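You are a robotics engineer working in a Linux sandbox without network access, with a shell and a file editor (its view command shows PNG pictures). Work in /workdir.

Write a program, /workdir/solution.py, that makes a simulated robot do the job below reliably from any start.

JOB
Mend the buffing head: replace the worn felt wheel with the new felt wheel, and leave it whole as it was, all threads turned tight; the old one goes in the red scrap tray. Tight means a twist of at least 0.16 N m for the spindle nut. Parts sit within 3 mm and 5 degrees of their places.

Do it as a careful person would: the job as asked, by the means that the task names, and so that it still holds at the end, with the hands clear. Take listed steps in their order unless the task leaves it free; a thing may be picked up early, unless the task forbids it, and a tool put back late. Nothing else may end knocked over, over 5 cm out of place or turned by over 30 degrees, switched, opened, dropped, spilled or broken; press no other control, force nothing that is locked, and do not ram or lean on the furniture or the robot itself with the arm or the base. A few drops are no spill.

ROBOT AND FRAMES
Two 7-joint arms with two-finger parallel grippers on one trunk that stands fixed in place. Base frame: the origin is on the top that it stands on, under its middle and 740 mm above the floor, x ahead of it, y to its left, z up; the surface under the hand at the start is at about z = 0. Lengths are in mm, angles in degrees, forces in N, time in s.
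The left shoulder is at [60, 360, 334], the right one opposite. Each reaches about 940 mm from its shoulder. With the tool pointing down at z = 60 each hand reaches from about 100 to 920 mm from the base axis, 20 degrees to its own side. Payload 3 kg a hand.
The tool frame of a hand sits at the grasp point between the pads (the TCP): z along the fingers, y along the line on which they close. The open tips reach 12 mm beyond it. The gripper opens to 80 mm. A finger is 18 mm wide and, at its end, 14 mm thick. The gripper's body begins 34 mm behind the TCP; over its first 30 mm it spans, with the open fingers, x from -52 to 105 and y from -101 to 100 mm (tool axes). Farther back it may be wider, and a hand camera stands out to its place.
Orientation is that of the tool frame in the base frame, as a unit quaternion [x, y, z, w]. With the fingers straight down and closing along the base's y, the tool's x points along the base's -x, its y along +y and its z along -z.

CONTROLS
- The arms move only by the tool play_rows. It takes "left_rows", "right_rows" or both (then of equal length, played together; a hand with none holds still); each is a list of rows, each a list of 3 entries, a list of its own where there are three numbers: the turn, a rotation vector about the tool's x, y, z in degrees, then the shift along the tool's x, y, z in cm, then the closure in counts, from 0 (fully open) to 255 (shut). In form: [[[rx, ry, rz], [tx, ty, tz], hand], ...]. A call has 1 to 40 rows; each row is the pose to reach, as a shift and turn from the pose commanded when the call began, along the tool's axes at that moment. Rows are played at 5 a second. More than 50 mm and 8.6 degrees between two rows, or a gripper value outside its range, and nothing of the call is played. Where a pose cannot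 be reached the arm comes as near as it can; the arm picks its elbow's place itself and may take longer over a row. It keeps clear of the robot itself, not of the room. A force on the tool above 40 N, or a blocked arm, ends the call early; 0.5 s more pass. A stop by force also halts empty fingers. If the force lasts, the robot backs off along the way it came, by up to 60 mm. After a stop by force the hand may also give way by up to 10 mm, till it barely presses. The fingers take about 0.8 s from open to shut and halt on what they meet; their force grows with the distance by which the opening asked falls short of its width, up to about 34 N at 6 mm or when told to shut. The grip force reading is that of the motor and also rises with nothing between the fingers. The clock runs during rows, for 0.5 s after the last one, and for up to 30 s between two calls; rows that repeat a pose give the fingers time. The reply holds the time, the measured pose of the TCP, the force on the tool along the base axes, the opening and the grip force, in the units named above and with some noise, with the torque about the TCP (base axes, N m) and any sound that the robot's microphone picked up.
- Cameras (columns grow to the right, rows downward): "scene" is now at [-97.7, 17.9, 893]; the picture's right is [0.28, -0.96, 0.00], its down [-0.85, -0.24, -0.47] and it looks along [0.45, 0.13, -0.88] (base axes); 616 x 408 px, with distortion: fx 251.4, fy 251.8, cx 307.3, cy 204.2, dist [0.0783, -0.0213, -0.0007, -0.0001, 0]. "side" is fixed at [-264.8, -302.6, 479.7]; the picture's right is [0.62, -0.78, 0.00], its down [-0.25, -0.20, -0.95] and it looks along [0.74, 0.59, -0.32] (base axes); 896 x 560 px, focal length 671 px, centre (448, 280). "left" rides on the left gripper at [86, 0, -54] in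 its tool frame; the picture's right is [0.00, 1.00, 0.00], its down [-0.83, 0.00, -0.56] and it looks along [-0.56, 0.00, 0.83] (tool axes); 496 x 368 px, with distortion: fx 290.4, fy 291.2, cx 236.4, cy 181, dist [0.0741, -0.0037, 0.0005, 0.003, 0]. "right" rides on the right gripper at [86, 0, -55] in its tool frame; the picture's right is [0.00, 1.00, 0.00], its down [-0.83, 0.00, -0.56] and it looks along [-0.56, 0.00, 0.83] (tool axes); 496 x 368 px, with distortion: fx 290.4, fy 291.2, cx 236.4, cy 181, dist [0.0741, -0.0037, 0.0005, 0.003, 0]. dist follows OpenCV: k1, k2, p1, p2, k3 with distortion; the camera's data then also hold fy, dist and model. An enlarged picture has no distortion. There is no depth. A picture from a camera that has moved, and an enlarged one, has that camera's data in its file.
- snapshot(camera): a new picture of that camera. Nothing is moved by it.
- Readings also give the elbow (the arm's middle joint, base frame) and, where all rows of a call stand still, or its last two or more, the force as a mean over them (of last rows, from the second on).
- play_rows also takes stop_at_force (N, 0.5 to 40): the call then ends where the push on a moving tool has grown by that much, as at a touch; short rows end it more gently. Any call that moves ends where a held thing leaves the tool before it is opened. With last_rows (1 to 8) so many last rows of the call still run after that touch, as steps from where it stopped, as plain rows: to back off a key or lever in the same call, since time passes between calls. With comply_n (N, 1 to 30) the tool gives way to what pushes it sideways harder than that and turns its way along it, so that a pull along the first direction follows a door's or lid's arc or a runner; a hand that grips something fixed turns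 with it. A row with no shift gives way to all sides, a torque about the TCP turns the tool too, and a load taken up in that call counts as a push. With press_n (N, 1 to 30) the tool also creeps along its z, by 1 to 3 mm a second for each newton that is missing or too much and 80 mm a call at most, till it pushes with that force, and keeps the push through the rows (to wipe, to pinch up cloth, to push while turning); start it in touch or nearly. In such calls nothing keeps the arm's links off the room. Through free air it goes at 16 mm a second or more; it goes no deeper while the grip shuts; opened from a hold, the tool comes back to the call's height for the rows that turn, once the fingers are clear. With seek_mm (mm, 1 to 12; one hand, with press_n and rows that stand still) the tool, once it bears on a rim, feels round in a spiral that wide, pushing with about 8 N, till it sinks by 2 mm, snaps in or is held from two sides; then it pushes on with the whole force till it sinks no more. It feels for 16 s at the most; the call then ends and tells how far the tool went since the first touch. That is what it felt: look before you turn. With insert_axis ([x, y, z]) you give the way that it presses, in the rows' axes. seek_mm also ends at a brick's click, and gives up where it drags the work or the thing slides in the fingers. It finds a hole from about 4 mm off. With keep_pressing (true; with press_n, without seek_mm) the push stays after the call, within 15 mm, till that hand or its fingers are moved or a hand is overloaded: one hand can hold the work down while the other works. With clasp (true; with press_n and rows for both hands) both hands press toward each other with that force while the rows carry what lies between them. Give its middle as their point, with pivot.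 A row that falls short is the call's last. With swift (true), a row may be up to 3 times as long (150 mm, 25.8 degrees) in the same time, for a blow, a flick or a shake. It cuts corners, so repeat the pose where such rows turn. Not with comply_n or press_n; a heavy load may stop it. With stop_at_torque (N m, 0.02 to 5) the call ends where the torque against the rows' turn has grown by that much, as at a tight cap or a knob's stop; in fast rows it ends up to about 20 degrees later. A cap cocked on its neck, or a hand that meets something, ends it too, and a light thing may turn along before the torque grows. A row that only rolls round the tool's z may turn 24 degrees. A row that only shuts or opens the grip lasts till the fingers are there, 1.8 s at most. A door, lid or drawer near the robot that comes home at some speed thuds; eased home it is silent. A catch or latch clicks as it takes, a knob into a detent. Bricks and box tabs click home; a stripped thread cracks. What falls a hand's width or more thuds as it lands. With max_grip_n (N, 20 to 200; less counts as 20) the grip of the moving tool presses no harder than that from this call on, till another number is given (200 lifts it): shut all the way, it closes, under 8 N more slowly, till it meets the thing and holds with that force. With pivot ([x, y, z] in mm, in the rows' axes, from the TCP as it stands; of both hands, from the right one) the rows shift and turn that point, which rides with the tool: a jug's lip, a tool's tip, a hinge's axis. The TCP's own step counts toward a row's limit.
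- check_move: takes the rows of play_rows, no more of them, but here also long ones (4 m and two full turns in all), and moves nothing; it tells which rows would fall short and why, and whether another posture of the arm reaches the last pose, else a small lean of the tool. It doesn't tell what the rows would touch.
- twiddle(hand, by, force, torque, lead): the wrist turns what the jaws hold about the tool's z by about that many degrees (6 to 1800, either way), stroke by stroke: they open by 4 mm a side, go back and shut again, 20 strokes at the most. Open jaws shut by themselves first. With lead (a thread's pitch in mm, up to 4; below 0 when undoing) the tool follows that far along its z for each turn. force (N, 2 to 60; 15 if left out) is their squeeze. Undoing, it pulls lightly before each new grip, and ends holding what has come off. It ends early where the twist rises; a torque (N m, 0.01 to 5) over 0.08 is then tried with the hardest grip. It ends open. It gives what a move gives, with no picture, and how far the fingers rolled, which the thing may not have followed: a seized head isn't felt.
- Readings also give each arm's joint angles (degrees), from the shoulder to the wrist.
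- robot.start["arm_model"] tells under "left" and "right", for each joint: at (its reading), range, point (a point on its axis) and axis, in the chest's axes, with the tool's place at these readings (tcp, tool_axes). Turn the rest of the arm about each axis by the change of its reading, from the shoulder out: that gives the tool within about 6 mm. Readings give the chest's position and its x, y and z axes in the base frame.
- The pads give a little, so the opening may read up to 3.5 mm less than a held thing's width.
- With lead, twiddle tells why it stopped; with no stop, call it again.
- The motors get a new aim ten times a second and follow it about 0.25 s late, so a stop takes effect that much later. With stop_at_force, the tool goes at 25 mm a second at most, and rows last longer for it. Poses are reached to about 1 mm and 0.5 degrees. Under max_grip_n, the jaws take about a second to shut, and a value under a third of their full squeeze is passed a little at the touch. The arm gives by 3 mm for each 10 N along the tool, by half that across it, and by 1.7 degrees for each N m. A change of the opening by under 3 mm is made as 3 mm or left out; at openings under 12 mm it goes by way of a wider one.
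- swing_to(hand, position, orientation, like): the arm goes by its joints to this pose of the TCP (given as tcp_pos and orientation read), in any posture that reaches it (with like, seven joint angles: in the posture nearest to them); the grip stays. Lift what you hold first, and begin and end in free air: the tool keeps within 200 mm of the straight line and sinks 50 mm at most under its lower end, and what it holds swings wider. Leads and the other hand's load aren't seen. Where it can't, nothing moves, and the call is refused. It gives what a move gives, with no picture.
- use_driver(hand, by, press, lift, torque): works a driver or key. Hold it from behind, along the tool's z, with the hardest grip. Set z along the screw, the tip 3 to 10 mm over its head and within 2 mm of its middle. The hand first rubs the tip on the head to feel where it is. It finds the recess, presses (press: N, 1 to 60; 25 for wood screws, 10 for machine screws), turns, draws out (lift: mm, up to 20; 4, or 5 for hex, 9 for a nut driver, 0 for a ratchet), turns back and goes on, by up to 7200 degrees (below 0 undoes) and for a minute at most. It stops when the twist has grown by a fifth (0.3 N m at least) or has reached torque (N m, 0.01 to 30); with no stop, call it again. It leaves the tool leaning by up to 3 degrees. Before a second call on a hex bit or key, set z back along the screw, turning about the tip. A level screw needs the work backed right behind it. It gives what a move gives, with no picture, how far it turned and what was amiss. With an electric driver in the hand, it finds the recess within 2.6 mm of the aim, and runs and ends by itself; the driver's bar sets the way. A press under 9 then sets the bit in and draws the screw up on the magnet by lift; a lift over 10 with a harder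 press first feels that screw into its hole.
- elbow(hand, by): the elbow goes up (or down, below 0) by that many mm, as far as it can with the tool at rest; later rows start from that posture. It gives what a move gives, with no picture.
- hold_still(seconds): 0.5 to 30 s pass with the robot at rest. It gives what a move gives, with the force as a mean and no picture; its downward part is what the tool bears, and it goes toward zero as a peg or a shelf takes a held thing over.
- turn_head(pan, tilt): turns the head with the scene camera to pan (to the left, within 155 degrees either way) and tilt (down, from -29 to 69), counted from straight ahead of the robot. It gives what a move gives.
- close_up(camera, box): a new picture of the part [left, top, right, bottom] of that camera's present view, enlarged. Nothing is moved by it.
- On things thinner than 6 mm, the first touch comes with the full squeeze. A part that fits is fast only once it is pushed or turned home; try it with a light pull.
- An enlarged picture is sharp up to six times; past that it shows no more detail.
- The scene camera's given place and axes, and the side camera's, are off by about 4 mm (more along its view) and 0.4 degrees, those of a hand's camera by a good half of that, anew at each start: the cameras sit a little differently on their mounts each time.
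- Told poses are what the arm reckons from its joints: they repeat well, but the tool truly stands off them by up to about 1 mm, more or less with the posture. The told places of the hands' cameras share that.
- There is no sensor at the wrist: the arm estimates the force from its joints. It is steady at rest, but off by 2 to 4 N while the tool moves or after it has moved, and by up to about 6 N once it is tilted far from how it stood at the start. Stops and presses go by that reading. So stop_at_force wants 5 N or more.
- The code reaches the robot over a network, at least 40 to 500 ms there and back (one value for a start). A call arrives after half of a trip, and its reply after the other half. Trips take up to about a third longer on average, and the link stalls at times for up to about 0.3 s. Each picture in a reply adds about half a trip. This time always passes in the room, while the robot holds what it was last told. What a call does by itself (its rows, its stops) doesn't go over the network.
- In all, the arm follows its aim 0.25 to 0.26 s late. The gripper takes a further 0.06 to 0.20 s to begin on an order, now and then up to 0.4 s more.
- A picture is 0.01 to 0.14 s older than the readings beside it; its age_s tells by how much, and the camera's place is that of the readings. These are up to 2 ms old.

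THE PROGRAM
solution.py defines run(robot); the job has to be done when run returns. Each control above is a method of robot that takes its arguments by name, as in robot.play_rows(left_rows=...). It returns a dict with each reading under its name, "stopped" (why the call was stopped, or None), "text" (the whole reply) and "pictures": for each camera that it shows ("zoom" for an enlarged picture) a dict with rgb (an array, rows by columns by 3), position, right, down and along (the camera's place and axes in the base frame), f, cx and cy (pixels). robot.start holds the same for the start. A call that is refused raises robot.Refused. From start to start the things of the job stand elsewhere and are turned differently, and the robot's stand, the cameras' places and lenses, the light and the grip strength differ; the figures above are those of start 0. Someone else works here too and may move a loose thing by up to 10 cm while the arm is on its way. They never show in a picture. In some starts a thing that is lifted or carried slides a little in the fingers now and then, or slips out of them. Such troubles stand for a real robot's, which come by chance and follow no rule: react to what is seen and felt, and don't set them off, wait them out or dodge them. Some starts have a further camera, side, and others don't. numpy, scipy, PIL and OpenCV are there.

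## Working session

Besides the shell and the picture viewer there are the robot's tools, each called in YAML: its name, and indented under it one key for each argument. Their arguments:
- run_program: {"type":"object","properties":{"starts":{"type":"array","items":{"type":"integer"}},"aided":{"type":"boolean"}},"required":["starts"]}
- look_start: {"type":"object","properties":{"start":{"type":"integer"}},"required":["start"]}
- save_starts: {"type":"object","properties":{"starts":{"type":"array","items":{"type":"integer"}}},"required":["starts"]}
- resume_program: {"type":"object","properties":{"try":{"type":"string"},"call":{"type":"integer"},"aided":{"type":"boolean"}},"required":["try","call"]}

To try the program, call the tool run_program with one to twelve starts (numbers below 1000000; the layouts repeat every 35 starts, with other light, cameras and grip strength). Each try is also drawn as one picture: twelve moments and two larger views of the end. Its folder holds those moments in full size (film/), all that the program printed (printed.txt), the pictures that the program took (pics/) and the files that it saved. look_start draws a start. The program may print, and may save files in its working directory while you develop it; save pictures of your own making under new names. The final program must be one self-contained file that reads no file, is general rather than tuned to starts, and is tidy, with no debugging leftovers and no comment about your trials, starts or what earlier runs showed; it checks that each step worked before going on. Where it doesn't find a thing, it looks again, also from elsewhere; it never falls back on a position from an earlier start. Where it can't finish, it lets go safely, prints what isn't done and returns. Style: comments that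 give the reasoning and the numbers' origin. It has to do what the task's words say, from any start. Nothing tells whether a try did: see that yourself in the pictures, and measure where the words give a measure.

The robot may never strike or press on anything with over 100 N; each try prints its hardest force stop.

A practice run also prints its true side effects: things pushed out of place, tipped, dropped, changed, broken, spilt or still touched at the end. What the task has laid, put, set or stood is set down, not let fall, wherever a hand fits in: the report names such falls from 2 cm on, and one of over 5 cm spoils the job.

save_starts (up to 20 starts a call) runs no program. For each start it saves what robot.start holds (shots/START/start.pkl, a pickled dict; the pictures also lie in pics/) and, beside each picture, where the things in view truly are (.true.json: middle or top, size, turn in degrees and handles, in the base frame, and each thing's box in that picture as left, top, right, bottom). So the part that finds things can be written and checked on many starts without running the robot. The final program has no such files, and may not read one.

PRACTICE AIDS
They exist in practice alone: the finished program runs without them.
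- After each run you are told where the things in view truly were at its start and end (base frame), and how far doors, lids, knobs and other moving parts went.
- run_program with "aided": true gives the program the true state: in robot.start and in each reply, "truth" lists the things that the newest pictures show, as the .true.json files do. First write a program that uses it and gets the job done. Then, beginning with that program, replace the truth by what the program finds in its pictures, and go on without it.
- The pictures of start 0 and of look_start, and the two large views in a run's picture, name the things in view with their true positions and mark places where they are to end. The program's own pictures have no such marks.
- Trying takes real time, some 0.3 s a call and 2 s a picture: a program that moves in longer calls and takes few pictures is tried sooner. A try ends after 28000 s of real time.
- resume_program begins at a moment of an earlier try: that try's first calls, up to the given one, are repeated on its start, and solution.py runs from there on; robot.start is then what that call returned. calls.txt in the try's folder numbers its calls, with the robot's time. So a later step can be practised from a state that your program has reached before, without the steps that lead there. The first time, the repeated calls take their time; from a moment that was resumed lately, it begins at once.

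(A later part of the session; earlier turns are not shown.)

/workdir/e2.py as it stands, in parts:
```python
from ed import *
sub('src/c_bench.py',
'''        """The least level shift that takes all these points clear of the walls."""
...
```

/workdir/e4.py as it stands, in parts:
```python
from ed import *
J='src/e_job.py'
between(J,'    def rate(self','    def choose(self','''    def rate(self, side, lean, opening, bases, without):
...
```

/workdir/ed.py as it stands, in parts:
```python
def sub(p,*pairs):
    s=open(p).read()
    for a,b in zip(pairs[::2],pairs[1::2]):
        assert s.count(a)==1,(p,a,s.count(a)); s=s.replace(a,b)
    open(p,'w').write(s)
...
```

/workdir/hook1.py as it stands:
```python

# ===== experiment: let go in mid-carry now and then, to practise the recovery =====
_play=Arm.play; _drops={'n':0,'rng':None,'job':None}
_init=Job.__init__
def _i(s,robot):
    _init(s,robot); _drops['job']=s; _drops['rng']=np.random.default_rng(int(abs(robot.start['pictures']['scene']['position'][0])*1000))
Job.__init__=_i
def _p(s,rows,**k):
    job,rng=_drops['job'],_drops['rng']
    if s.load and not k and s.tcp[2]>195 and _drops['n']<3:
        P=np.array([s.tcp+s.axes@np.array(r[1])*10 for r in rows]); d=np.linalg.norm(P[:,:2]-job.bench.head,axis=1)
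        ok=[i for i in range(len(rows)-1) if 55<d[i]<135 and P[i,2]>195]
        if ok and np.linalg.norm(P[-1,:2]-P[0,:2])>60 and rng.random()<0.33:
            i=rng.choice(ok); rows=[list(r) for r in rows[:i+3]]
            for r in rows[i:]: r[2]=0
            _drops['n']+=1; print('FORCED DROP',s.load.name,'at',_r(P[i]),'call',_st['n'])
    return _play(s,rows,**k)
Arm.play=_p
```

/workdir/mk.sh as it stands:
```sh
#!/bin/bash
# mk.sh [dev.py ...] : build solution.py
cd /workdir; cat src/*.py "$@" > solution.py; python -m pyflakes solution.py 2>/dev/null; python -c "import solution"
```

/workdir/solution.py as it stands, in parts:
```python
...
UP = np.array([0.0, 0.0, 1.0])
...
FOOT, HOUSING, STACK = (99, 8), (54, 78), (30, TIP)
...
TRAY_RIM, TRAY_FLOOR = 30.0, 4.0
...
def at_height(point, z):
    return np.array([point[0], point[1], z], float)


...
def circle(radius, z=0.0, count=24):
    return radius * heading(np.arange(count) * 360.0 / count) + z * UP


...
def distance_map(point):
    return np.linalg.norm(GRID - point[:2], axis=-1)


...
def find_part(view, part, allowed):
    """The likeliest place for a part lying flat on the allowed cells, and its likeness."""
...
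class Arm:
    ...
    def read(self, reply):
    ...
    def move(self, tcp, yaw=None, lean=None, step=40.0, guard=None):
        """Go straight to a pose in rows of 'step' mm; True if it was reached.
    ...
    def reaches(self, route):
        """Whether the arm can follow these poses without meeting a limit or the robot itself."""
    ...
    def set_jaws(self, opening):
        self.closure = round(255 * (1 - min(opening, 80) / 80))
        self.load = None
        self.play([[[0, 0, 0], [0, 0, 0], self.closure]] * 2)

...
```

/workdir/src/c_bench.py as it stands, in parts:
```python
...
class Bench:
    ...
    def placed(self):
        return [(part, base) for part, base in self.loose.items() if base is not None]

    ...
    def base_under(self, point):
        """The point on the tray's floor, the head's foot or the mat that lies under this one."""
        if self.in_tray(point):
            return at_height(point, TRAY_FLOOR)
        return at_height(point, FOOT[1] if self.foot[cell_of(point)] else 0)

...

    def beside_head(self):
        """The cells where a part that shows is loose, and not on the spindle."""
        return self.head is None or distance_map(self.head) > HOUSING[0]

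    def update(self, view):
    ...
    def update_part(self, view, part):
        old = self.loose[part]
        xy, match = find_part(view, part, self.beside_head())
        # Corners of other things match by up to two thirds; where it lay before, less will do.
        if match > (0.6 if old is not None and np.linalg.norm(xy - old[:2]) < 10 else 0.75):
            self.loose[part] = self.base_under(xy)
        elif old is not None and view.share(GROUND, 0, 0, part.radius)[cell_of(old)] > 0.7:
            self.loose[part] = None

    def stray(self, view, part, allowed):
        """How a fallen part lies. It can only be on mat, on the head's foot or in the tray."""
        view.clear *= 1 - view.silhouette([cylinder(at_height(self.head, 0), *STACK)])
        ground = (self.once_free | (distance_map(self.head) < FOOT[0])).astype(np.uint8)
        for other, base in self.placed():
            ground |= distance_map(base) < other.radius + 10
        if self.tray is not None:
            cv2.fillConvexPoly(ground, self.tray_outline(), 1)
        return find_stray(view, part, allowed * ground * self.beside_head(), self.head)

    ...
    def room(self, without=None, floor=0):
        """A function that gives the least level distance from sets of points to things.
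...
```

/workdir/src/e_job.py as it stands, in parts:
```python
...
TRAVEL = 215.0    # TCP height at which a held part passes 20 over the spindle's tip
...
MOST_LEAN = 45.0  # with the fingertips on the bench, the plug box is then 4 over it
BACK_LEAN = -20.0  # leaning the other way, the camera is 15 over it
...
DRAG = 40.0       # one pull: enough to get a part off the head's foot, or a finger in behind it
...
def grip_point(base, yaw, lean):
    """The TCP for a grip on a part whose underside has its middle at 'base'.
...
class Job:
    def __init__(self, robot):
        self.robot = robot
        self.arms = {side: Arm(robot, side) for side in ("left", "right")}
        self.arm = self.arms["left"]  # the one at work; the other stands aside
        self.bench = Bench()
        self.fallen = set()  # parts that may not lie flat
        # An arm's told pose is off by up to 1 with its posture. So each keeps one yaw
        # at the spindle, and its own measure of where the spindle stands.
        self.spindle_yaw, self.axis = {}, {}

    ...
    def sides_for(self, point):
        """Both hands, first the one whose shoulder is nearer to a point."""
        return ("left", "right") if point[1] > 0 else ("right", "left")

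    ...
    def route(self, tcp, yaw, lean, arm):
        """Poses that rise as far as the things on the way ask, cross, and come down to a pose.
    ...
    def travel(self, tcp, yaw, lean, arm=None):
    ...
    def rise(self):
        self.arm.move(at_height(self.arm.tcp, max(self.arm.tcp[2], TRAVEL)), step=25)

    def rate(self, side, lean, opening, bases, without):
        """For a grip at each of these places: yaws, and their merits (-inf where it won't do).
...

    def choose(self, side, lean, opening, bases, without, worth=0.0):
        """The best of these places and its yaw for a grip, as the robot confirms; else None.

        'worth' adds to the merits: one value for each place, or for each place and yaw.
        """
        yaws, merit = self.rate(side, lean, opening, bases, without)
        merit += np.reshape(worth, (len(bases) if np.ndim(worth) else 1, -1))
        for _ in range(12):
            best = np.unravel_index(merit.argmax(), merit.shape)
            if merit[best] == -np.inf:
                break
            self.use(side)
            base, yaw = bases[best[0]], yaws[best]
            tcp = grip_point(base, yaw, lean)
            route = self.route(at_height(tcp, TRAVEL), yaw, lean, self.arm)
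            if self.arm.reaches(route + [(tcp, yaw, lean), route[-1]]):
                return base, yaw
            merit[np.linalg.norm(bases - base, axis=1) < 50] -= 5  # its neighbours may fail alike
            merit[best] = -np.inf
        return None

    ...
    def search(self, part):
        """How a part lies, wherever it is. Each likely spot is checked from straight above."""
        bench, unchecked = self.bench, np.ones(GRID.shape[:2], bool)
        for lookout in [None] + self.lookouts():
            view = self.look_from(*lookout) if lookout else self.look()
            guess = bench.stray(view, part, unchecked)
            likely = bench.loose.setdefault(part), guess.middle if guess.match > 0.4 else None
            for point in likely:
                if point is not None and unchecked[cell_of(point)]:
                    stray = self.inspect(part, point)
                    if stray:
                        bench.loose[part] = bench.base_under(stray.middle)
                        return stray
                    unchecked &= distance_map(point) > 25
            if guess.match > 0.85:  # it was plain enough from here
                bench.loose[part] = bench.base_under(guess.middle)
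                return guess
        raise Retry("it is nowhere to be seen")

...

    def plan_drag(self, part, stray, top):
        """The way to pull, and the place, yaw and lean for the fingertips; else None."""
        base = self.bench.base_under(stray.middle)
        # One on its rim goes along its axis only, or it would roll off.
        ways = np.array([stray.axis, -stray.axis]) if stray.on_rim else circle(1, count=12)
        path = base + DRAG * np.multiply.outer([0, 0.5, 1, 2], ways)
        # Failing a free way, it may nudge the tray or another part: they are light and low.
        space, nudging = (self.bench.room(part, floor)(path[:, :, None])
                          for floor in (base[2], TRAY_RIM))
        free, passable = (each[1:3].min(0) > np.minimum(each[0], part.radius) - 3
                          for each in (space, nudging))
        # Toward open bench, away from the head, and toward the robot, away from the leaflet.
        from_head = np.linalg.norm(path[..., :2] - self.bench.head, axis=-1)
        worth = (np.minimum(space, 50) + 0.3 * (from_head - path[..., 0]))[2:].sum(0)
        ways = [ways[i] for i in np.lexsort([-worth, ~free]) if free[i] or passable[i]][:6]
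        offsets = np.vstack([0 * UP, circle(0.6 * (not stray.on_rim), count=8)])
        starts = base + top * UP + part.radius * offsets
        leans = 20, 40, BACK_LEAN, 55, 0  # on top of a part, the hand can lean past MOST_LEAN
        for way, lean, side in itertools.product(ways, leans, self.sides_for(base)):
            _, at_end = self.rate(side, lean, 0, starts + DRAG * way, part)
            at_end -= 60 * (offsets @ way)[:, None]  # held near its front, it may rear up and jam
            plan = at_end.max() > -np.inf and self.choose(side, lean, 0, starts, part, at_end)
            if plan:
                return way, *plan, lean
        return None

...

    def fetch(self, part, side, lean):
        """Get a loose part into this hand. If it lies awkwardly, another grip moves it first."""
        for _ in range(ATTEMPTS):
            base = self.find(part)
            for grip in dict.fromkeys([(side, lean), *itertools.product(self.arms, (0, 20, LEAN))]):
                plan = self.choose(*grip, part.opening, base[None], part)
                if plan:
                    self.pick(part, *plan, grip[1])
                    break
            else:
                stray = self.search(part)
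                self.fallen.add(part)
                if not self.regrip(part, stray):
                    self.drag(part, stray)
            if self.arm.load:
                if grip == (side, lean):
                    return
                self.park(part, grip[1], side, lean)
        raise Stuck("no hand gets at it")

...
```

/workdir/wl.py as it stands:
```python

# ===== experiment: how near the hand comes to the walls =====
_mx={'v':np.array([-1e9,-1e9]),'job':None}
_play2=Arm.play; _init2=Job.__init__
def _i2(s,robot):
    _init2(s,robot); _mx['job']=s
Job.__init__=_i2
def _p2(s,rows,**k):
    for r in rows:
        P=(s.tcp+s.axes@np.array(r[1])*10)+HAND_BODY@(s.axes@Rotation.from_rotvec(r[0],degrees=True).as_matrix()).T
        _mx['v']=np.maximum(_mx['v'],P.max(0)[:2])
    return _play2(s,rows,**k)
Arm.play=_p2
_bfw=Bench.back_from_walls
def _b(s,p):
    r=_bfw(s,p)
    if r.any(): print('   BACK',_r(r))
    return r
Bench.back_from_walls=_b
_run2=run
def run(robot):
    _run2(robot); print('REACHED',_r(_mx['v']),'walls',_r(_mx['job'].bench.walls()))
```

```bash
cd /workdir && cat ed.py && cat > p1.py <<'E'
from ed import *
sub('src/c_bench.py', '''    def beside_head(self):
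        """The cells where a part that shows is loose, and not on the spindle."""
        return self.head is None or distance_map(self.head) > HOUSING[0]
''', '''    def open_to(self, part):
        """The cells where a loose part can be: off the spindle, and not in another's place."""
        taken = [(base, other.radius) for other, base in self.placed() if other is not part]
        taken += [] if self.head is None else [(self.head, HOUSING[0])]
        return np.all([distance_map(xy) > radius for xy, radius in taken], 0)
''', 'find_part(view, part, self.beside_head())', 'find_part(view, part, self.open_to(part))',
 'allowed * ground * self.beside_head()', 'allowed * ground * self.open_to(part)')
sub('src/e_job.py', '''            if guess.match > 0.85:  # it was plain enough from here
''', '''            if guess.match > 0.92:  # it was plain enough from here
''', '''        self.fallen = set()  # parts that may not lie flat
''', '''        self.fallen = set()  # parts that may not lie flat
        self.nudged = False  # a drag has pushed something aside; a second could add up to over 50
''', '''    def choose(self, side, lean, opening, bases, without, worth=0.0):
        """The best of these places and its yaw for a grip, as the robot confirms; else None.

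        'worth' adds to the merits: one value for each place, or for each place and yaw.
        """''', '''    def choose(self, side, lean, opening, bases, without, worth=0.0, pull=0.0):
        """The best of these places and its yaw for a grip, as the robot confirms; else None.

        'worth' adds to the merits: one value for each place, or for each place and yaw.
        'pull' is a shift that the hand makes before it rises again.
        """''', '''            if self.arm.reaches(route + [(tcp, yaw, lean), route[-1]]):
''', '''            there = tcp, tcp + pull, at_height(tcp + pull, TRAVEL)
            if self.arm.reaches(route + [(each, yaw, lean) for each in there]):
''')
s=open('src/e_job.py').read()
a=s.index('    def plan_drag('); b=s.index('    def fetch(')
s=s[:a]+'''    def plan_drag(self, part, stray):
        """The way to pull, and the place, yaw and lean for the fingertips; else None."""
        base = self.bench.base_under(stray.middle)
        # One on its rim goes along its axis only, or it would roll off.
        ways = np.array([stray.axis, -stray.axis]) if stray.on_rim else circle(1, count=12)
        path = base + DRAG * np.multiply.outer([0, 0.5, 1, 2], ways)
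        # Failing a free way, it may nudge the tray or another part: they are light and low.
        space, nudging = (self.bench.room(part, floor)(path[:, :, None])
                          for floor in (base[2], base[2] if self.nudged else TRAY_RIM))
        free, passable = (each[1:3].min(0) > np.minimum(each[0], part.radius) - 3
                          for each in (space, nudging))
        # Toward open bench, away from the head, and toward the robot, away from the leaflet.
        from_head = np.linalg.norm(path[..., :2] - self.bench.head, axis=-1)
        worth = (np.minimum(space, 50) + 0.3 * (from_head - path[..., 0]))[2:].sum(0)
        order = [i for i in np.lexsort([-worth, ~free]) if free[i] or passable[i]][:6]
        leans = 20, 40, BACK_LEAN, 55, 0  # on top of a part, the hand can lean past MOST_LEAN
        for i, lean, side in itertools.product(order, leans, self.sides_for(base)):
            way = ways[i]
            if stray.on_rim:  # just under its top, and behind it by more than the fingertips' 17
                offsets = np.array([(2 * part.radius - 9) * UP - (part.height / 2 + 20) * way])
            else:
                offsets = part.height * UP + np.vstack([0 * UP, circle(0.6 * part.radius, count=8)])
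            _, at_end = self.rate(side, lean, 0, base + offsets + DRAG * way, part)
            at_end -= 60 / part.radius * (offsets @ way)[:, None]  # held at its front, it may jam
            plan = at_end.max() > -np.inf and self.choose(
                side, lean, 0, base + offsets, part, at_end, DRAG * way)
            if plan:
                self.nudged |= not free[i]
                return way, *plan, lean
        return None

    def drag(self, part, stray):
        """Pull a part toward the open with the shut fingertips on its top; False if there's no way.

        That needs far less room than a grip, and the pads hold better than the mat does.
        One that stands on its rim would only rock under them, so they tip it over from behind.
        """
        plan = self.plan_drag(part, stray)
        if not plan:
            return False
        way, start, yaw, lean = plan
        arm, tcp = self.arm, grip_point(start, yaw, lean)
        arm.set_jaws(0)
        self.travel(at_height(tcp, TRAVEL), yaw, lean)
        arm.move(tcp + 60 * UP, step=30)
        if not arm.move(tcp - (0 if stray.on_rim else 9) * UP, step=4, guard=6):
            arm.move(arm.tcp - 2 * UP)  # the arm's give turns this into 5 to 8 N
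        arm.move(arm.tcp + DRAG * way, step=3, guard=12)
        self.bench.loose[part] = self.bench.base_under(stray.middle + arm.tcp - tcp)
        self.rise()
        arm.set_jaws(80)
        return True

'''+s[b:]
open('src/e_job.py','w').write(s)
E
python p1.py && ./mk.sh && awk 'length>100' solution.py; grep -n "plan_drag\|beside_head" t*.py dev.py | head; cat t16.py | head -50
```

```text
def sub(p,*pairs):
    s=open(p).read()
    for a,b in zip(pairs[::2],pairs[1::2]):
        assert s.count(a)==1,(p,a,s.count(a)); s=s.replace(a,b)
    open(p,'w').write(s)
def between(p,a,b,new):
    s=open(p).read(); i=s.index(a); j=s.index(b,i); open(p,'w').write(s[:i]+new+s[j:])
t16.py:17:            plan=job.plan_drag(P,Stray(1,p,UP,False),P.height)
t21.py:7:    t=time.time(); print(job.plan_drag(P,Stray(1,at_height(p,0),UP,False),P.height),time.time()-t)
t31.py:22:    plan=job.plan_drag(WORN,Stray(1,p,UP,False),20); print(p,plan)
t33.py:8:        xy,m=find_part(v,COLLAR,job.bench.beside_head()); s=job.bench.stray(v,COLLAR,1)
from t14 import *
def one(run):
    job=mkjob(run); b=job.bench; out=[]
    job.use=lambda s:None; job.route=lambda *a:[0]; 
    for a in job.arms.values(): a.reaches=lambda r:True
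    b.free|=distance_map(b.loose[NEW])<45; b.loose={}
    rng=np.random.default_rng(int(run.split('start')[1])); hs=b.heights(None)
    cases=[(WORN,[410,323]) if '789' in run else (COLLAR,[414,153]) if '864' in run else (COLLAR,[417,123])]
    while len(cases)<7:
        P=[COLLAR,WORN,NUT][rng.integers(3)]; p=b.head+rng.uniform(60,125)*heading(rng.uniform(50,310))[:2]
        if hs[distance_map(p)<P.radius].max()<=8 and not b.in_tray(p): cases.append((P,p))
    for P,p in cases:
        p=at_height(p,0); path=[np.round(p[:2]-b.head).astype(int).tolist()]; res='long'
        for k in range(6):
            base=b.base_under(p)
            if any(job.rate(s,l,P.opening,base[None],P)[1].max()>-np.inf for l in (0,20,38,-20) for s in job.arms): res='OK'; break
            plan=job.plan_drag(P,Stray(1,p,UP,False),P.height)
            if not plan: res='STUCK'; break
            p=p+DRAG*plan[0]; path.append((np.round(p[:2]-b.head).astype(int).tolist(),plan[3],int(np.linalg.norm(plan[1][:2]-base[:2])>1)))
        out.append('%s %s %s %s'%(run[-3:],P.name[:6],res,path))
    return '\n'.join(out)
print('\n'.join(Pool(2).map(one,sorted(glob.glob('runs/019_*')))))
```

```bash
cd /workdir && sed -i 's/,False),P.height)/,False))/' t16.py && ./mk.sh dev.py hook1.py wl.py && time python t16.py 2>&1 | grep -v ' OK ' 
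```

```text
572 spindl STUCK [[60, 100]]
644 spacer STUCK [[52, -87]]
644 spacer STUCK [[43, 84]]
789 spacer STUCK [[45, 55]]
789 spacer STUCK [[-63, 17]]
864 spindl long [[0, 108], ([0, 148], 20, 1), ([-20, 113], 20, 1), ([0, 148], 20, 1), ([-20, 113], 20, 1), ([0, 148], 20, 1), ([-20, 113], 20, 1)]
900 spacer STUCK [[27, 68]]
936 spacer STUCK [[52, -87]]
real	2m31.188s
user	3m57.898s
sys	0m45.358s
```

run_program:
  starts: [70180,70143,70298,70192,71011,71022,71033,71044]
  aided: true

```text
start 70180: the program ran to its end; ended at 856 s after 269 calls; force stops 0; side effects: none; picture: runs/034_start70180/film.png
truly, at the start (base frame, mm): new felt wheel middle [431.0, 18.0, 10.0], turned -96.0 degrees; spacer collar middle [365.0, 210.0, 126.0], turned -90.0 degrees; cotton mop middle [365.0, 210.0, 143.0], turned -90.0 degrees; clamping flange middle [365.0, 210.0, 157.0], turned -90.0 degrees; spindle nut middle [365.0, 210.0, 169.0], turned -90.0 degrees; worn felt wheel middle [365.0, 210.0, 108.0], turned -90.0 degrees; red scrap tray top [334.0, 413.0, 4.0], turned -69.0 degrees; buffing head leaflet middle [621.0, 139.0, 133.0], turned -92.0 degrees; red scrap tray middle [334.0, 413.0, 15.0], turned -69.0 degrees
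truly, at the end (base frame, mm): new felt wheel middle [365.0, 210.0, 108.0], turned 10.0 degrees; spacer collar middle [365.0, 210.0, 126.0], turned 68.0 degrees; cotton mop middle [365.0, 210.0, 143.0], turned -82.0 degrees; clamping flange middle [365.0, 210.0, 157.0], turned -90.0 degrees; spindle nut middle [365.0, 210.0, 169.0], turned 144.0 degrees; worn felt wheel middle [344.0, 418.0, 14.0], turned -52.0 degrees; red scrap tray top [333.0, 415.0, 4.0], turned -68.0 degrees; sunglasses leaflet middle [629.0, -480.0, 133.0], turned -90.0 degrees; red scrap tray middle [333.0, 415.0, 15.0], turned -68.0 degrees; lens rest middle [355.0, -680.0, 12.0], turned -90.0 degrees; black sunglass front middle [355.0, -265.0, 24.0], turned -90.0 degrees; brown sunglass front middle [429.0, -265.0, 24.0], turned -90.0 degrees
FORCED DROP cotton mop at [272.8, 110.1, 215.0] call 67
cotton mop: it has left the jaws; trying again
FORCED DROP spacer collar at [401.1, 309.5, 215.4] call 140
spacer collar: it has left the jaws; trying again
The new wheel is on, the nut is tight and the worn wheel lies in the tray.
END t=856 calls=269
REACHED [657.6, 593.9] walls [717.0, 711.0]

start 70143: the program ran to its end; ended at 823 s after 265 calls; force stops 0; side effects: none; picture: runs/034_start70143/film.png
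truly, at the start (base frame, mm): new felt wheel middle [221.0, 169.0, 10.0], turned 82.0 degrees; spacer collar middle [365.0, 210.0, 126.0], turned -90.0 degrees; cotton mop middle [365.0, 210.0, 143.0], turned -90.0 degrees; clamping flange middle [365.0, 210.0, 157.0], turned -90.0 degrees; spindle nut middle [365.0, 210.0, 169.0], turned -90.0 degrees; worn felt wheel middle [365.0, 210.0, 108.0], turned -90.0 degrees; red scrap tray top [357.0, 416.0, 4.0], turned -66.0 degrees; buffing head leaflet middle [597.0, 219.0, 133.0], turned -94.0 degrees; red scrap tray middle [357.0, 416.0, 15.0], turned -66.0 degrees
truly, at the end (base frame, mm): new felt wheel middle [365.0, 210.0, 108.0], turned 151.0 degrees; spacer collar middle [365.0, 210.0, 126.0], turned -14.0 degrees; cotton mop middle [365.0, 210.0, 143.0], turned 84.0 degrees; clamping flange middle [365.0, 210.0, 157.0], turned -90.0 degrees; spindle nut middle [365.0, 210.0, 169.0], turned -152.0 degrees; worn felt wheel middle [368.0, 418.0, 14.0], turned -53.0 degrees; red scrap tray top [357.0, 416.0, 4.0], turned -66.0 degrees; sunglasses leaflet middle [629.0, -480.0, 133.0], turned -90.0 degrees; red scrap tray middle [357.0, 416.0, 15.0], turned -66.0 degrees; lens rest middle [355.0, -680.0, 12.0], turned -90.0 degrees; black sunglass front middle [355.0, -265.0, 24.0], turned -90.0 degrees; brown sunglass front middle [429.0, -265.0, 24.0], turned -90.0 degrees
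FORCED DROP spindle nut at [370.2, 96.2, 215.0] call 34
spindle nut: it has left the jaws; trying again
FORCED DROP cotton mop at [380.5, 139.0, 214.8] call 67
cotton mop: it has left the jaws; trying again
FORCED DROP spacer collar at [296.5, 118.8, 215.3] call 116
spacer collar: it has left the jaws; trying again
The new wheel is on, the nut is tight and the worn wheel lies in the tray.
END t=823 calls=265
REACHED [658.8, 593.6] walls [733.0, 713.0]

start 70298: the program ran to its end; ended at 781 s after 302 calls; force stops 0; side effects: none; picture: runs/034_start70298/film.png
truly, at the start (base frame, mm): new felt wheel middle [270.0, 72.0, 10.0], turned 11.0 degrees; spacer collar middle [365.0, 210.0, 126.0], turned -90.0 degrees; cotton mop middle [365.0, 210.0, 143.0], turned -90.0 degrees; clamping flange middle [365.0, 210.0, 157.0], turned -90.0 degrees; spindle nut middle [365.0, 210.0, 169.0], turned -90.0 degrees; worn felt wheel middle [365.0, 210.0, 108.0], turned -90.0 degrees; red scrap tray top [350.0, 425.0, 4.0], turned -118.0 degrees; buffing head leaflet middle [615.0, 108.0, 133.0], turned -90.0 degrees
truly, at the end (base frame, mm): new felt wheel middle [270.0, 72.0, 10.0], turned 11.0 degrees; spacer collar middle [344.0, 120.0, 17.0], turned -102.0 degrees; cotton mop middle [423.0, -10.0, 9.0], turned -123.0 degrees; clamping flange middle [356.0, 115.0, 5.0], turned -99.0 degrees; spindle nut middle [392.0, 117.0, 8.0], turned -109.0 degrees; worn felt wheel middle [365.0, 210.0, 108.0], turned -90.0 degrees; red scrap tray top [350.0, 425.0, 4.0], turned -118.0 degrees; sunglasses leaflet middle [629.0, -480.0, 133.0], turned -90.0 degrees; red scrap tray middle [350.0, 425.0, 15.0], turned -118.0 degrees; lens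 rest middle [355.0, -680.0, 12.0], turned -90.0 degrees; black sunglass front middle [355.0, -265.0, 24.0], turned -90.0 degrees; brown sunglass front middle [429.0, -265.0, 24.0], turned -90.0 degrees
FORCED DROP spindle nut at [384.2, 116.9, 215.2] call 35
spindle nut: it has left the jaws; trying again
FORCED DROP clamping flange at [366.8, 135.5, 215.2] call 52
clamping flange: it has left the jaws; trying again
FORCED DROP spacer collar at [346.9, 132.1, 215.1] call 112
spacer collar: it has left the jaws; trying again
spacer collar: it is nowhere to be seen; trying again
spacer collar: it is nowhere to be seen; trying again
spacer collar: it is nowhere to be seen; trying again
spacer collar: it is nowhere to be seen; trying again
spacer collar: it is nowhere to be seen; trying again
Stopped at the spacer collar: too many attempts failed.
Not done: take off the spacer collar; take off the worn felt wheel; scrap the worn felt wheel; fit the new felt wheel; fit the spacer collar; fit the cotton mop; fit the clamping flange; fit the spindle nut; check on the worn felt wheel.
END t=781 calls=302
REACHED [700.3, 658.1] walls [713.0, 713.0]

start 70192: the program ran to its end; ended at 966 s after 339 calls; force stops 0; side effects: none; picture: runs/034_start70192/film.png
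truly, at the start (base frame, mm): new felt wheel middle [276.0, 122.0, 10.0], turned 137.0 degrees; spacer collar middle [265.0, 260.0, 126.0], turned -90.0 degrees; cotton mop middle [265.0, 260.0, 143.0], turned -90.0 degrees; clamping flange middle [265.0, 260.0, 157.0], turned -90.0 degrees; spindle nut middle [265.0, 260.0, 169.0], turned -90.0 degrees; worn felt wheel middle [265.0, 260.0, 108.0], turned -90.0 degrees; red scrap tray top [131.0, 160.0, 4.0], turned 34.0 degrees; buffing head leaflet middle [467.0, 383.0, 133.0], turned -81.0 degrees
truly, at the end (base frame, mm): new felt wheel middle [265.0, 260.0, 108.0], turned 158.0 degrees; spacer collar middle [265.0, 260.0, 126.0], turned -34.0 degrees; cotton mop middle [265.0, 260.0, 143.0], turned -52.0 degrees; clamping flange middle [265.0, 260.0, 157.0], turned 97.0 degrees; spindle nut middle [265.0, 260.0, 169.0], turned -145.0 degrees; worn felt wheel middle [112.0, 139.0, 14.0], turned -141.0 degrees; red scrap tray top [109.0, 150.0, 4.0], turned 25.0 degrees; buffing head leaflet middle [467.0, 383.0, 133.0], turned -81.0 degrees; sunglasses leaflet middle [529.0, -430.0, 133.0], turned -90.0 degrees; lens rest middle [255.0, -630.0, 12.0], turned -90.0 degrees; black right-hand plug-in temple middle [336.0, -788.0, 79.0], turned -90.0 degrees
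FORCED DROP clamping flange at [235.6, 184.9, 214.9] call 51
clamping flange: it has left the jaws; trying again
FORCED DROP spacer collar at [235.2, 195.3, 214.8] call 105
spacer collar: it has left the jaws; trying again
FORCED DROP spindle nut at [329.1, 158.8, 215.0] call 268
spindle nut: it has left the jaws; trying again
The new wheel is on, the nut is tight and the worn wheel lies in the tray.
END t=966 calls=339
REACHED [619.0, 593.5] walls [619.0, 733.0]

start 71011: the program ran to its end; ended at 931 s after 297 calls; force stops 0; side effects: none; picture: runs/034_start71011/film.png
truly, at the start (base frame, mm): new felt wheel middle [209.0, 64.0, 10.0], turned -113.0 degrees; spacer collar middle [365.0, 210.0, 126.0], turned -90.0 degrees; cotton mop middle [365.0, 210.0, 143.0], turned -90.0 degrees; clamping flange middle [365.0, 210.0, 157.0], turned -90.0 degrees; spindle nut middle [365.0, 210.0, 169.0], turned -90.0 degrees; worn felt wheel middle [365.0, 210.0, 108.0], turned -90.0 degrees; red scrap tray top [289.0, 395.0, 4.0], turned -94.0 degrees; buffing head leaflet middle [549.0, 119.0, 133.0], turned -94.0 degrees; red scrap tray middle [289.0, 395.0, 15.0], turned -94.0 degrees; brown sunglass front middle [429.0, -265.0, 24.0], turned -90.0 degrees
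truly, at the end (base frame, mm): new felt wheel middle [365.0, 210.0, 108.0], turned -136.0 degrees; spacer collar middle [365.0, 210.0, 126.0], turned -46.0 degrees; cotton mop middle [365.0, 210.0, 143.0], turned 9.0 degrees; clamping flange middle [365.0, 210.0, 157.0], turned -90.0 degrees; spindle nut middle [365.0, 210.0, 169.0], turned 157.0 degrees; worn felt wheel middle [300.0, 397.0, 14.0], turned -18.0 degrees; red scrap tray top [289.0, 396.0, 4.0], turned -94.0 degrees; sunglasses leaflet middle [629.0, -480.0, 133.0], turned -90.0 degrees; red scrap tray middle [289.0, 396.0, 15.0], turned -94.0 degrees; lens rest middle [355.0, -680.0, 12.0], turned -90.0 degrees; black sunglass front middle [355.0, -265.0, 24.0], turned -90.0 degrees; brown sunglass front middle [429.0, -265.0, 24.0], turned -90.0 degrees
FORCED DROP worn felt wheel at [372.6, 279.2, 215.1] call 101
worn felt wheel: it has left the jaws; trying again
FORCED DROP cotton mop at [336.0, 141.9, 214.8] call 200
cotton mop: it has left the jaws; trying again
The new wheel is on, the nut is tight and the worn wheel lies in the tray.
END t=931 calls=297
REACHED [702.3, 649.9] walls [721.0, 717.0]

start 71022: the program ran to its end; ended at 949 s after 325 calls; force stops 0; side effects: none; picture: runs/034_start71022/film.png
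truly, at the start (base frame, mm): new felt wheel middle [221.0, 83.0, 10.0], turned 65.0 degrees; spacer collar middle [365.0, 210.0, 126.0], turned -90.0 degrees; cotton mop middle [365.0, 210.0, 143.0], turned -90.0 degrees; clamping flange middle [365.0, 210.0, 157.0], turned -90.0 degrees; spindle nut middle [365.0, 210.0, 169.0], turned -90.0 degrees; worn felt wheel middle [365.0, 210.0, 108.0], turned -90.0 degrees; red scrap tray top [283.0, 383.0, 4.0], turned -113.0 degrees; buffing head leaflet middle [557.0, 156.0, 133.0], turned -98.0 degrees; red scrap tray middle [283.0, 383.0, 15.0], turned -113.0 degrees
truly, at the end (base frame, mm): new felt wheel middle [365.0, 210.0, 108.0], turned 119.0 degrees; spacer collar middle [365.0, 210.0, 126.0], turned -82.0 degrees; cotton mop middle [365.0, 210.0, 143.0], turned -42.0 degrees; clamping flange middle [365.0, 210.0, 157.0], turned -102.0 degrees; spindle nut middle [365.0, 210.0, 169.0], turned 158.0 degrees; worn felt wheel middle [295.0, 377.0, 14.0], turned -74.0 degrees; red scrap tray top [283.0, 383.0, 4.0], turned -113.0 degrees; sunglasses leaflet middle [629.0, -480.0, 133.0], turned -90.0 degrees; red scrap tray middle [283.0, 383.0, 15.0], turned -113.0 degrees; lens rest middle [355.0, -680.0, 12.0], turned -90.0 degrees; black sunglass front middle [355.0, -265.0, 24.0], turned -90.0 degrees; brown sunglass front middle [429.0, -265.0, 24.0], turned -90.0 degrees
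FORCED DROP clamping flange at [336.2, 141.7, 214.6] call 51
clamping flange: it has left the jaws; trying again
FORCED DROP spacer collar at [395.1, 336.3, 215.1] call 148
spacer collar: it has left the jaws; trying again
FORCED DROP cotton mop at [336.3, 142.1, 215.1] call 205
cotton mop: it has left the jaws; trying again
The new wheel is on, the nut is tight and the worn wheel lies in the tray.
END t=949 calls=325
REACHED [671.7, 649.7] walls [715.0, 717.0]

start 71033: the program ran to its end; ended at 1251 s after 435 calls; force stops 0; side effects: none; picture: runs/034_start71033/film.png
truly, at the start (base frame, mm): new felt wheel middle [270.0, 72.0, 10.0], turned 11.0 degrees; spacer collar middle [365.0, 210.0, 126.0], turned -90.0 degrees; cotton mop middle [365.0, 210.0, 143.0], turned -90.0 degrees; clamping flange middle [365.0, 210.0, 157.0], turned -90.0 degrees; spindle nut middle [365.0, 210.0, 169.0], turned -90.0 degrees; worn felt wheel middle [365.0, 210.0, 108.0], turned -90.0 degrees; red scrap tray top [350.0, 425.0, 4.0], turned -118.0 degrees; buffing head leaflet middle [615.0, 108.0, 133.0], turned -90.0 degrees
truly, at the end (base frame, mm): new felt wheel middle [365.0, 210.0, 108.0], turned 99.0 degrees; spacer collar middle [365.0, 210.0, 126.0], turned -156.0 degrees; cotton mop middle [365.0, 210.0, 143.0], turned -136.0 degrees; clamping flange middle [365.0, 210.0, 157.0], turned -89.0 degrees; spindle nut middle [365.0, 210.0, 169.0], turned 167.0 degrees; worn felt wheel middle [359.0, 421.0, 14.0], turned -82.0 degrees; red scrap tray top [350.0, 425.0, 4.0], turned -118.0 degrees; sunglasses leaflet middle [629.0, -480.0, 133.0], turned -90.0 degrees; red scrap tray middle [350.0, 425.0, 15.0], turned -118.0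 degrees; lens rest middle [355.0, -680.0, 12.0], turned -90.0 degrees; black sunglass front middle [355.0, -265.0, 24.0], turned -90.0 degrees; brown sunglass front middle [429.0, -265.0, 24.0], turned -90.0 degrees
FORCED DROP cotton mop at [347.0, 103.8, 215.0] call 67
cotton mop: it has left the jaws; trying again
FORCED DROP spacer collar at [429.5, 327.1, 214.8] call 116
spacer collar: it has left the jaws; trying again
spacer collar: the jaws shut to 16 mm, which isn't its width; trying again
spacer collar: the jaws shut to 16 mm, which isn't its width; trying again
FORCED DROP cotton mop at [352.7, 141.6, 215.1] call 338
cotton mop: it has left the jaws; trying again
The new wheel is on, the nut is tight and the worn wheel lies in the tray.
END t=1251 calls=435
REACHED [700.3, 604.5] walls [719.0, 717.0]

start 71044: the program ran to its end; ended at 720 s after 259 calls; force stops 1, the hardest at 40 N; side effects: none; picture: runs/034_start71044/film.png
truly, at the start (base frame, mm): new felt wheel middle [292.0, 70.0, 10.0], turned 117.0 degrees; spacer collar middle [365.0, 210.0, 126.0], turned -90.0 degrees; cotton mop middle [365.0, 210.0, 143.0], turned -90.0 degrees; clamping flange middle [365.0, 210.0, 157.0], turned -90.0 degrees; spindle nut middle [365.0, 210.0, 169.0], turned -90.0 degrees; worn felt wheel middle [365.0, 210.0, 108.0], turned -90.0 degrees; red scrap tray top [310.0, 387.0, 4.0], turned -85.0 degrees; buffing head leaflet middle [570.0, 281.0, 133.0], turned -77.0 degrees
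truly, at the end (base frame, mm): new felt wheel middle [292.0, 70.0, 10.0], turned 117.0 degrees; spacer collar middle [180.0, -11.0, 8.0], turned -135.0 degrees; cotton mop middle [515.0, -37.0, 9.0], turned -117.0 degrees; clamping flange middle [421.0, 59.0, 5.0], turned -102.0 degrees; spindle nut middle [421.0, -143.0, 8.0], turned -161.0 degrees; worn felt wheel middle [302.0, -61.0, 10.0], turned -177.0 degrees; red scrap tray top [307.0, 388.0, 4.0], turned -86.0 degrees; sunglasses leaflet middle [629.0, -480.0, 133.0], turned -90.0 degrees; red scrap tray middle [307.0, 388.0, 15.0], turned -86.0 degrees; buffing head leaflet middle [570.0, 281.0, 133.0], turned -77.0 degrees; lens rest middle [355.0, -680.0, 12.0], turned -90.0 degrees; black sunglass front middle [355.0, -265.0, 24.0], turned -90.0 degrees; brown sunglass front middle [429.0, -265.0, 24.0], turned -90.0 degrees
FORCED DROP spindle nut at [390.8, 140.1, 215.0] call 35
spindle nut: it has left the jaws; trying again
FORCED DROP worn felt wheel at [384.2, 284.5, 215.2] call 127
worn felt wheel: it has left the jaws; trying again
Stopped at the worn felt wheel: no hand gets at it.
Not done: scrap the worn felt wheel; fit the new felt wheel; fit the spacer collar; fit the cotton mop; fit the clamping flange; fit the spindle nut; check on the worn felt wheel.
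END t=720 calls=259
REACHED [685.7, 701.6] walls [725.0, 723.0]
```

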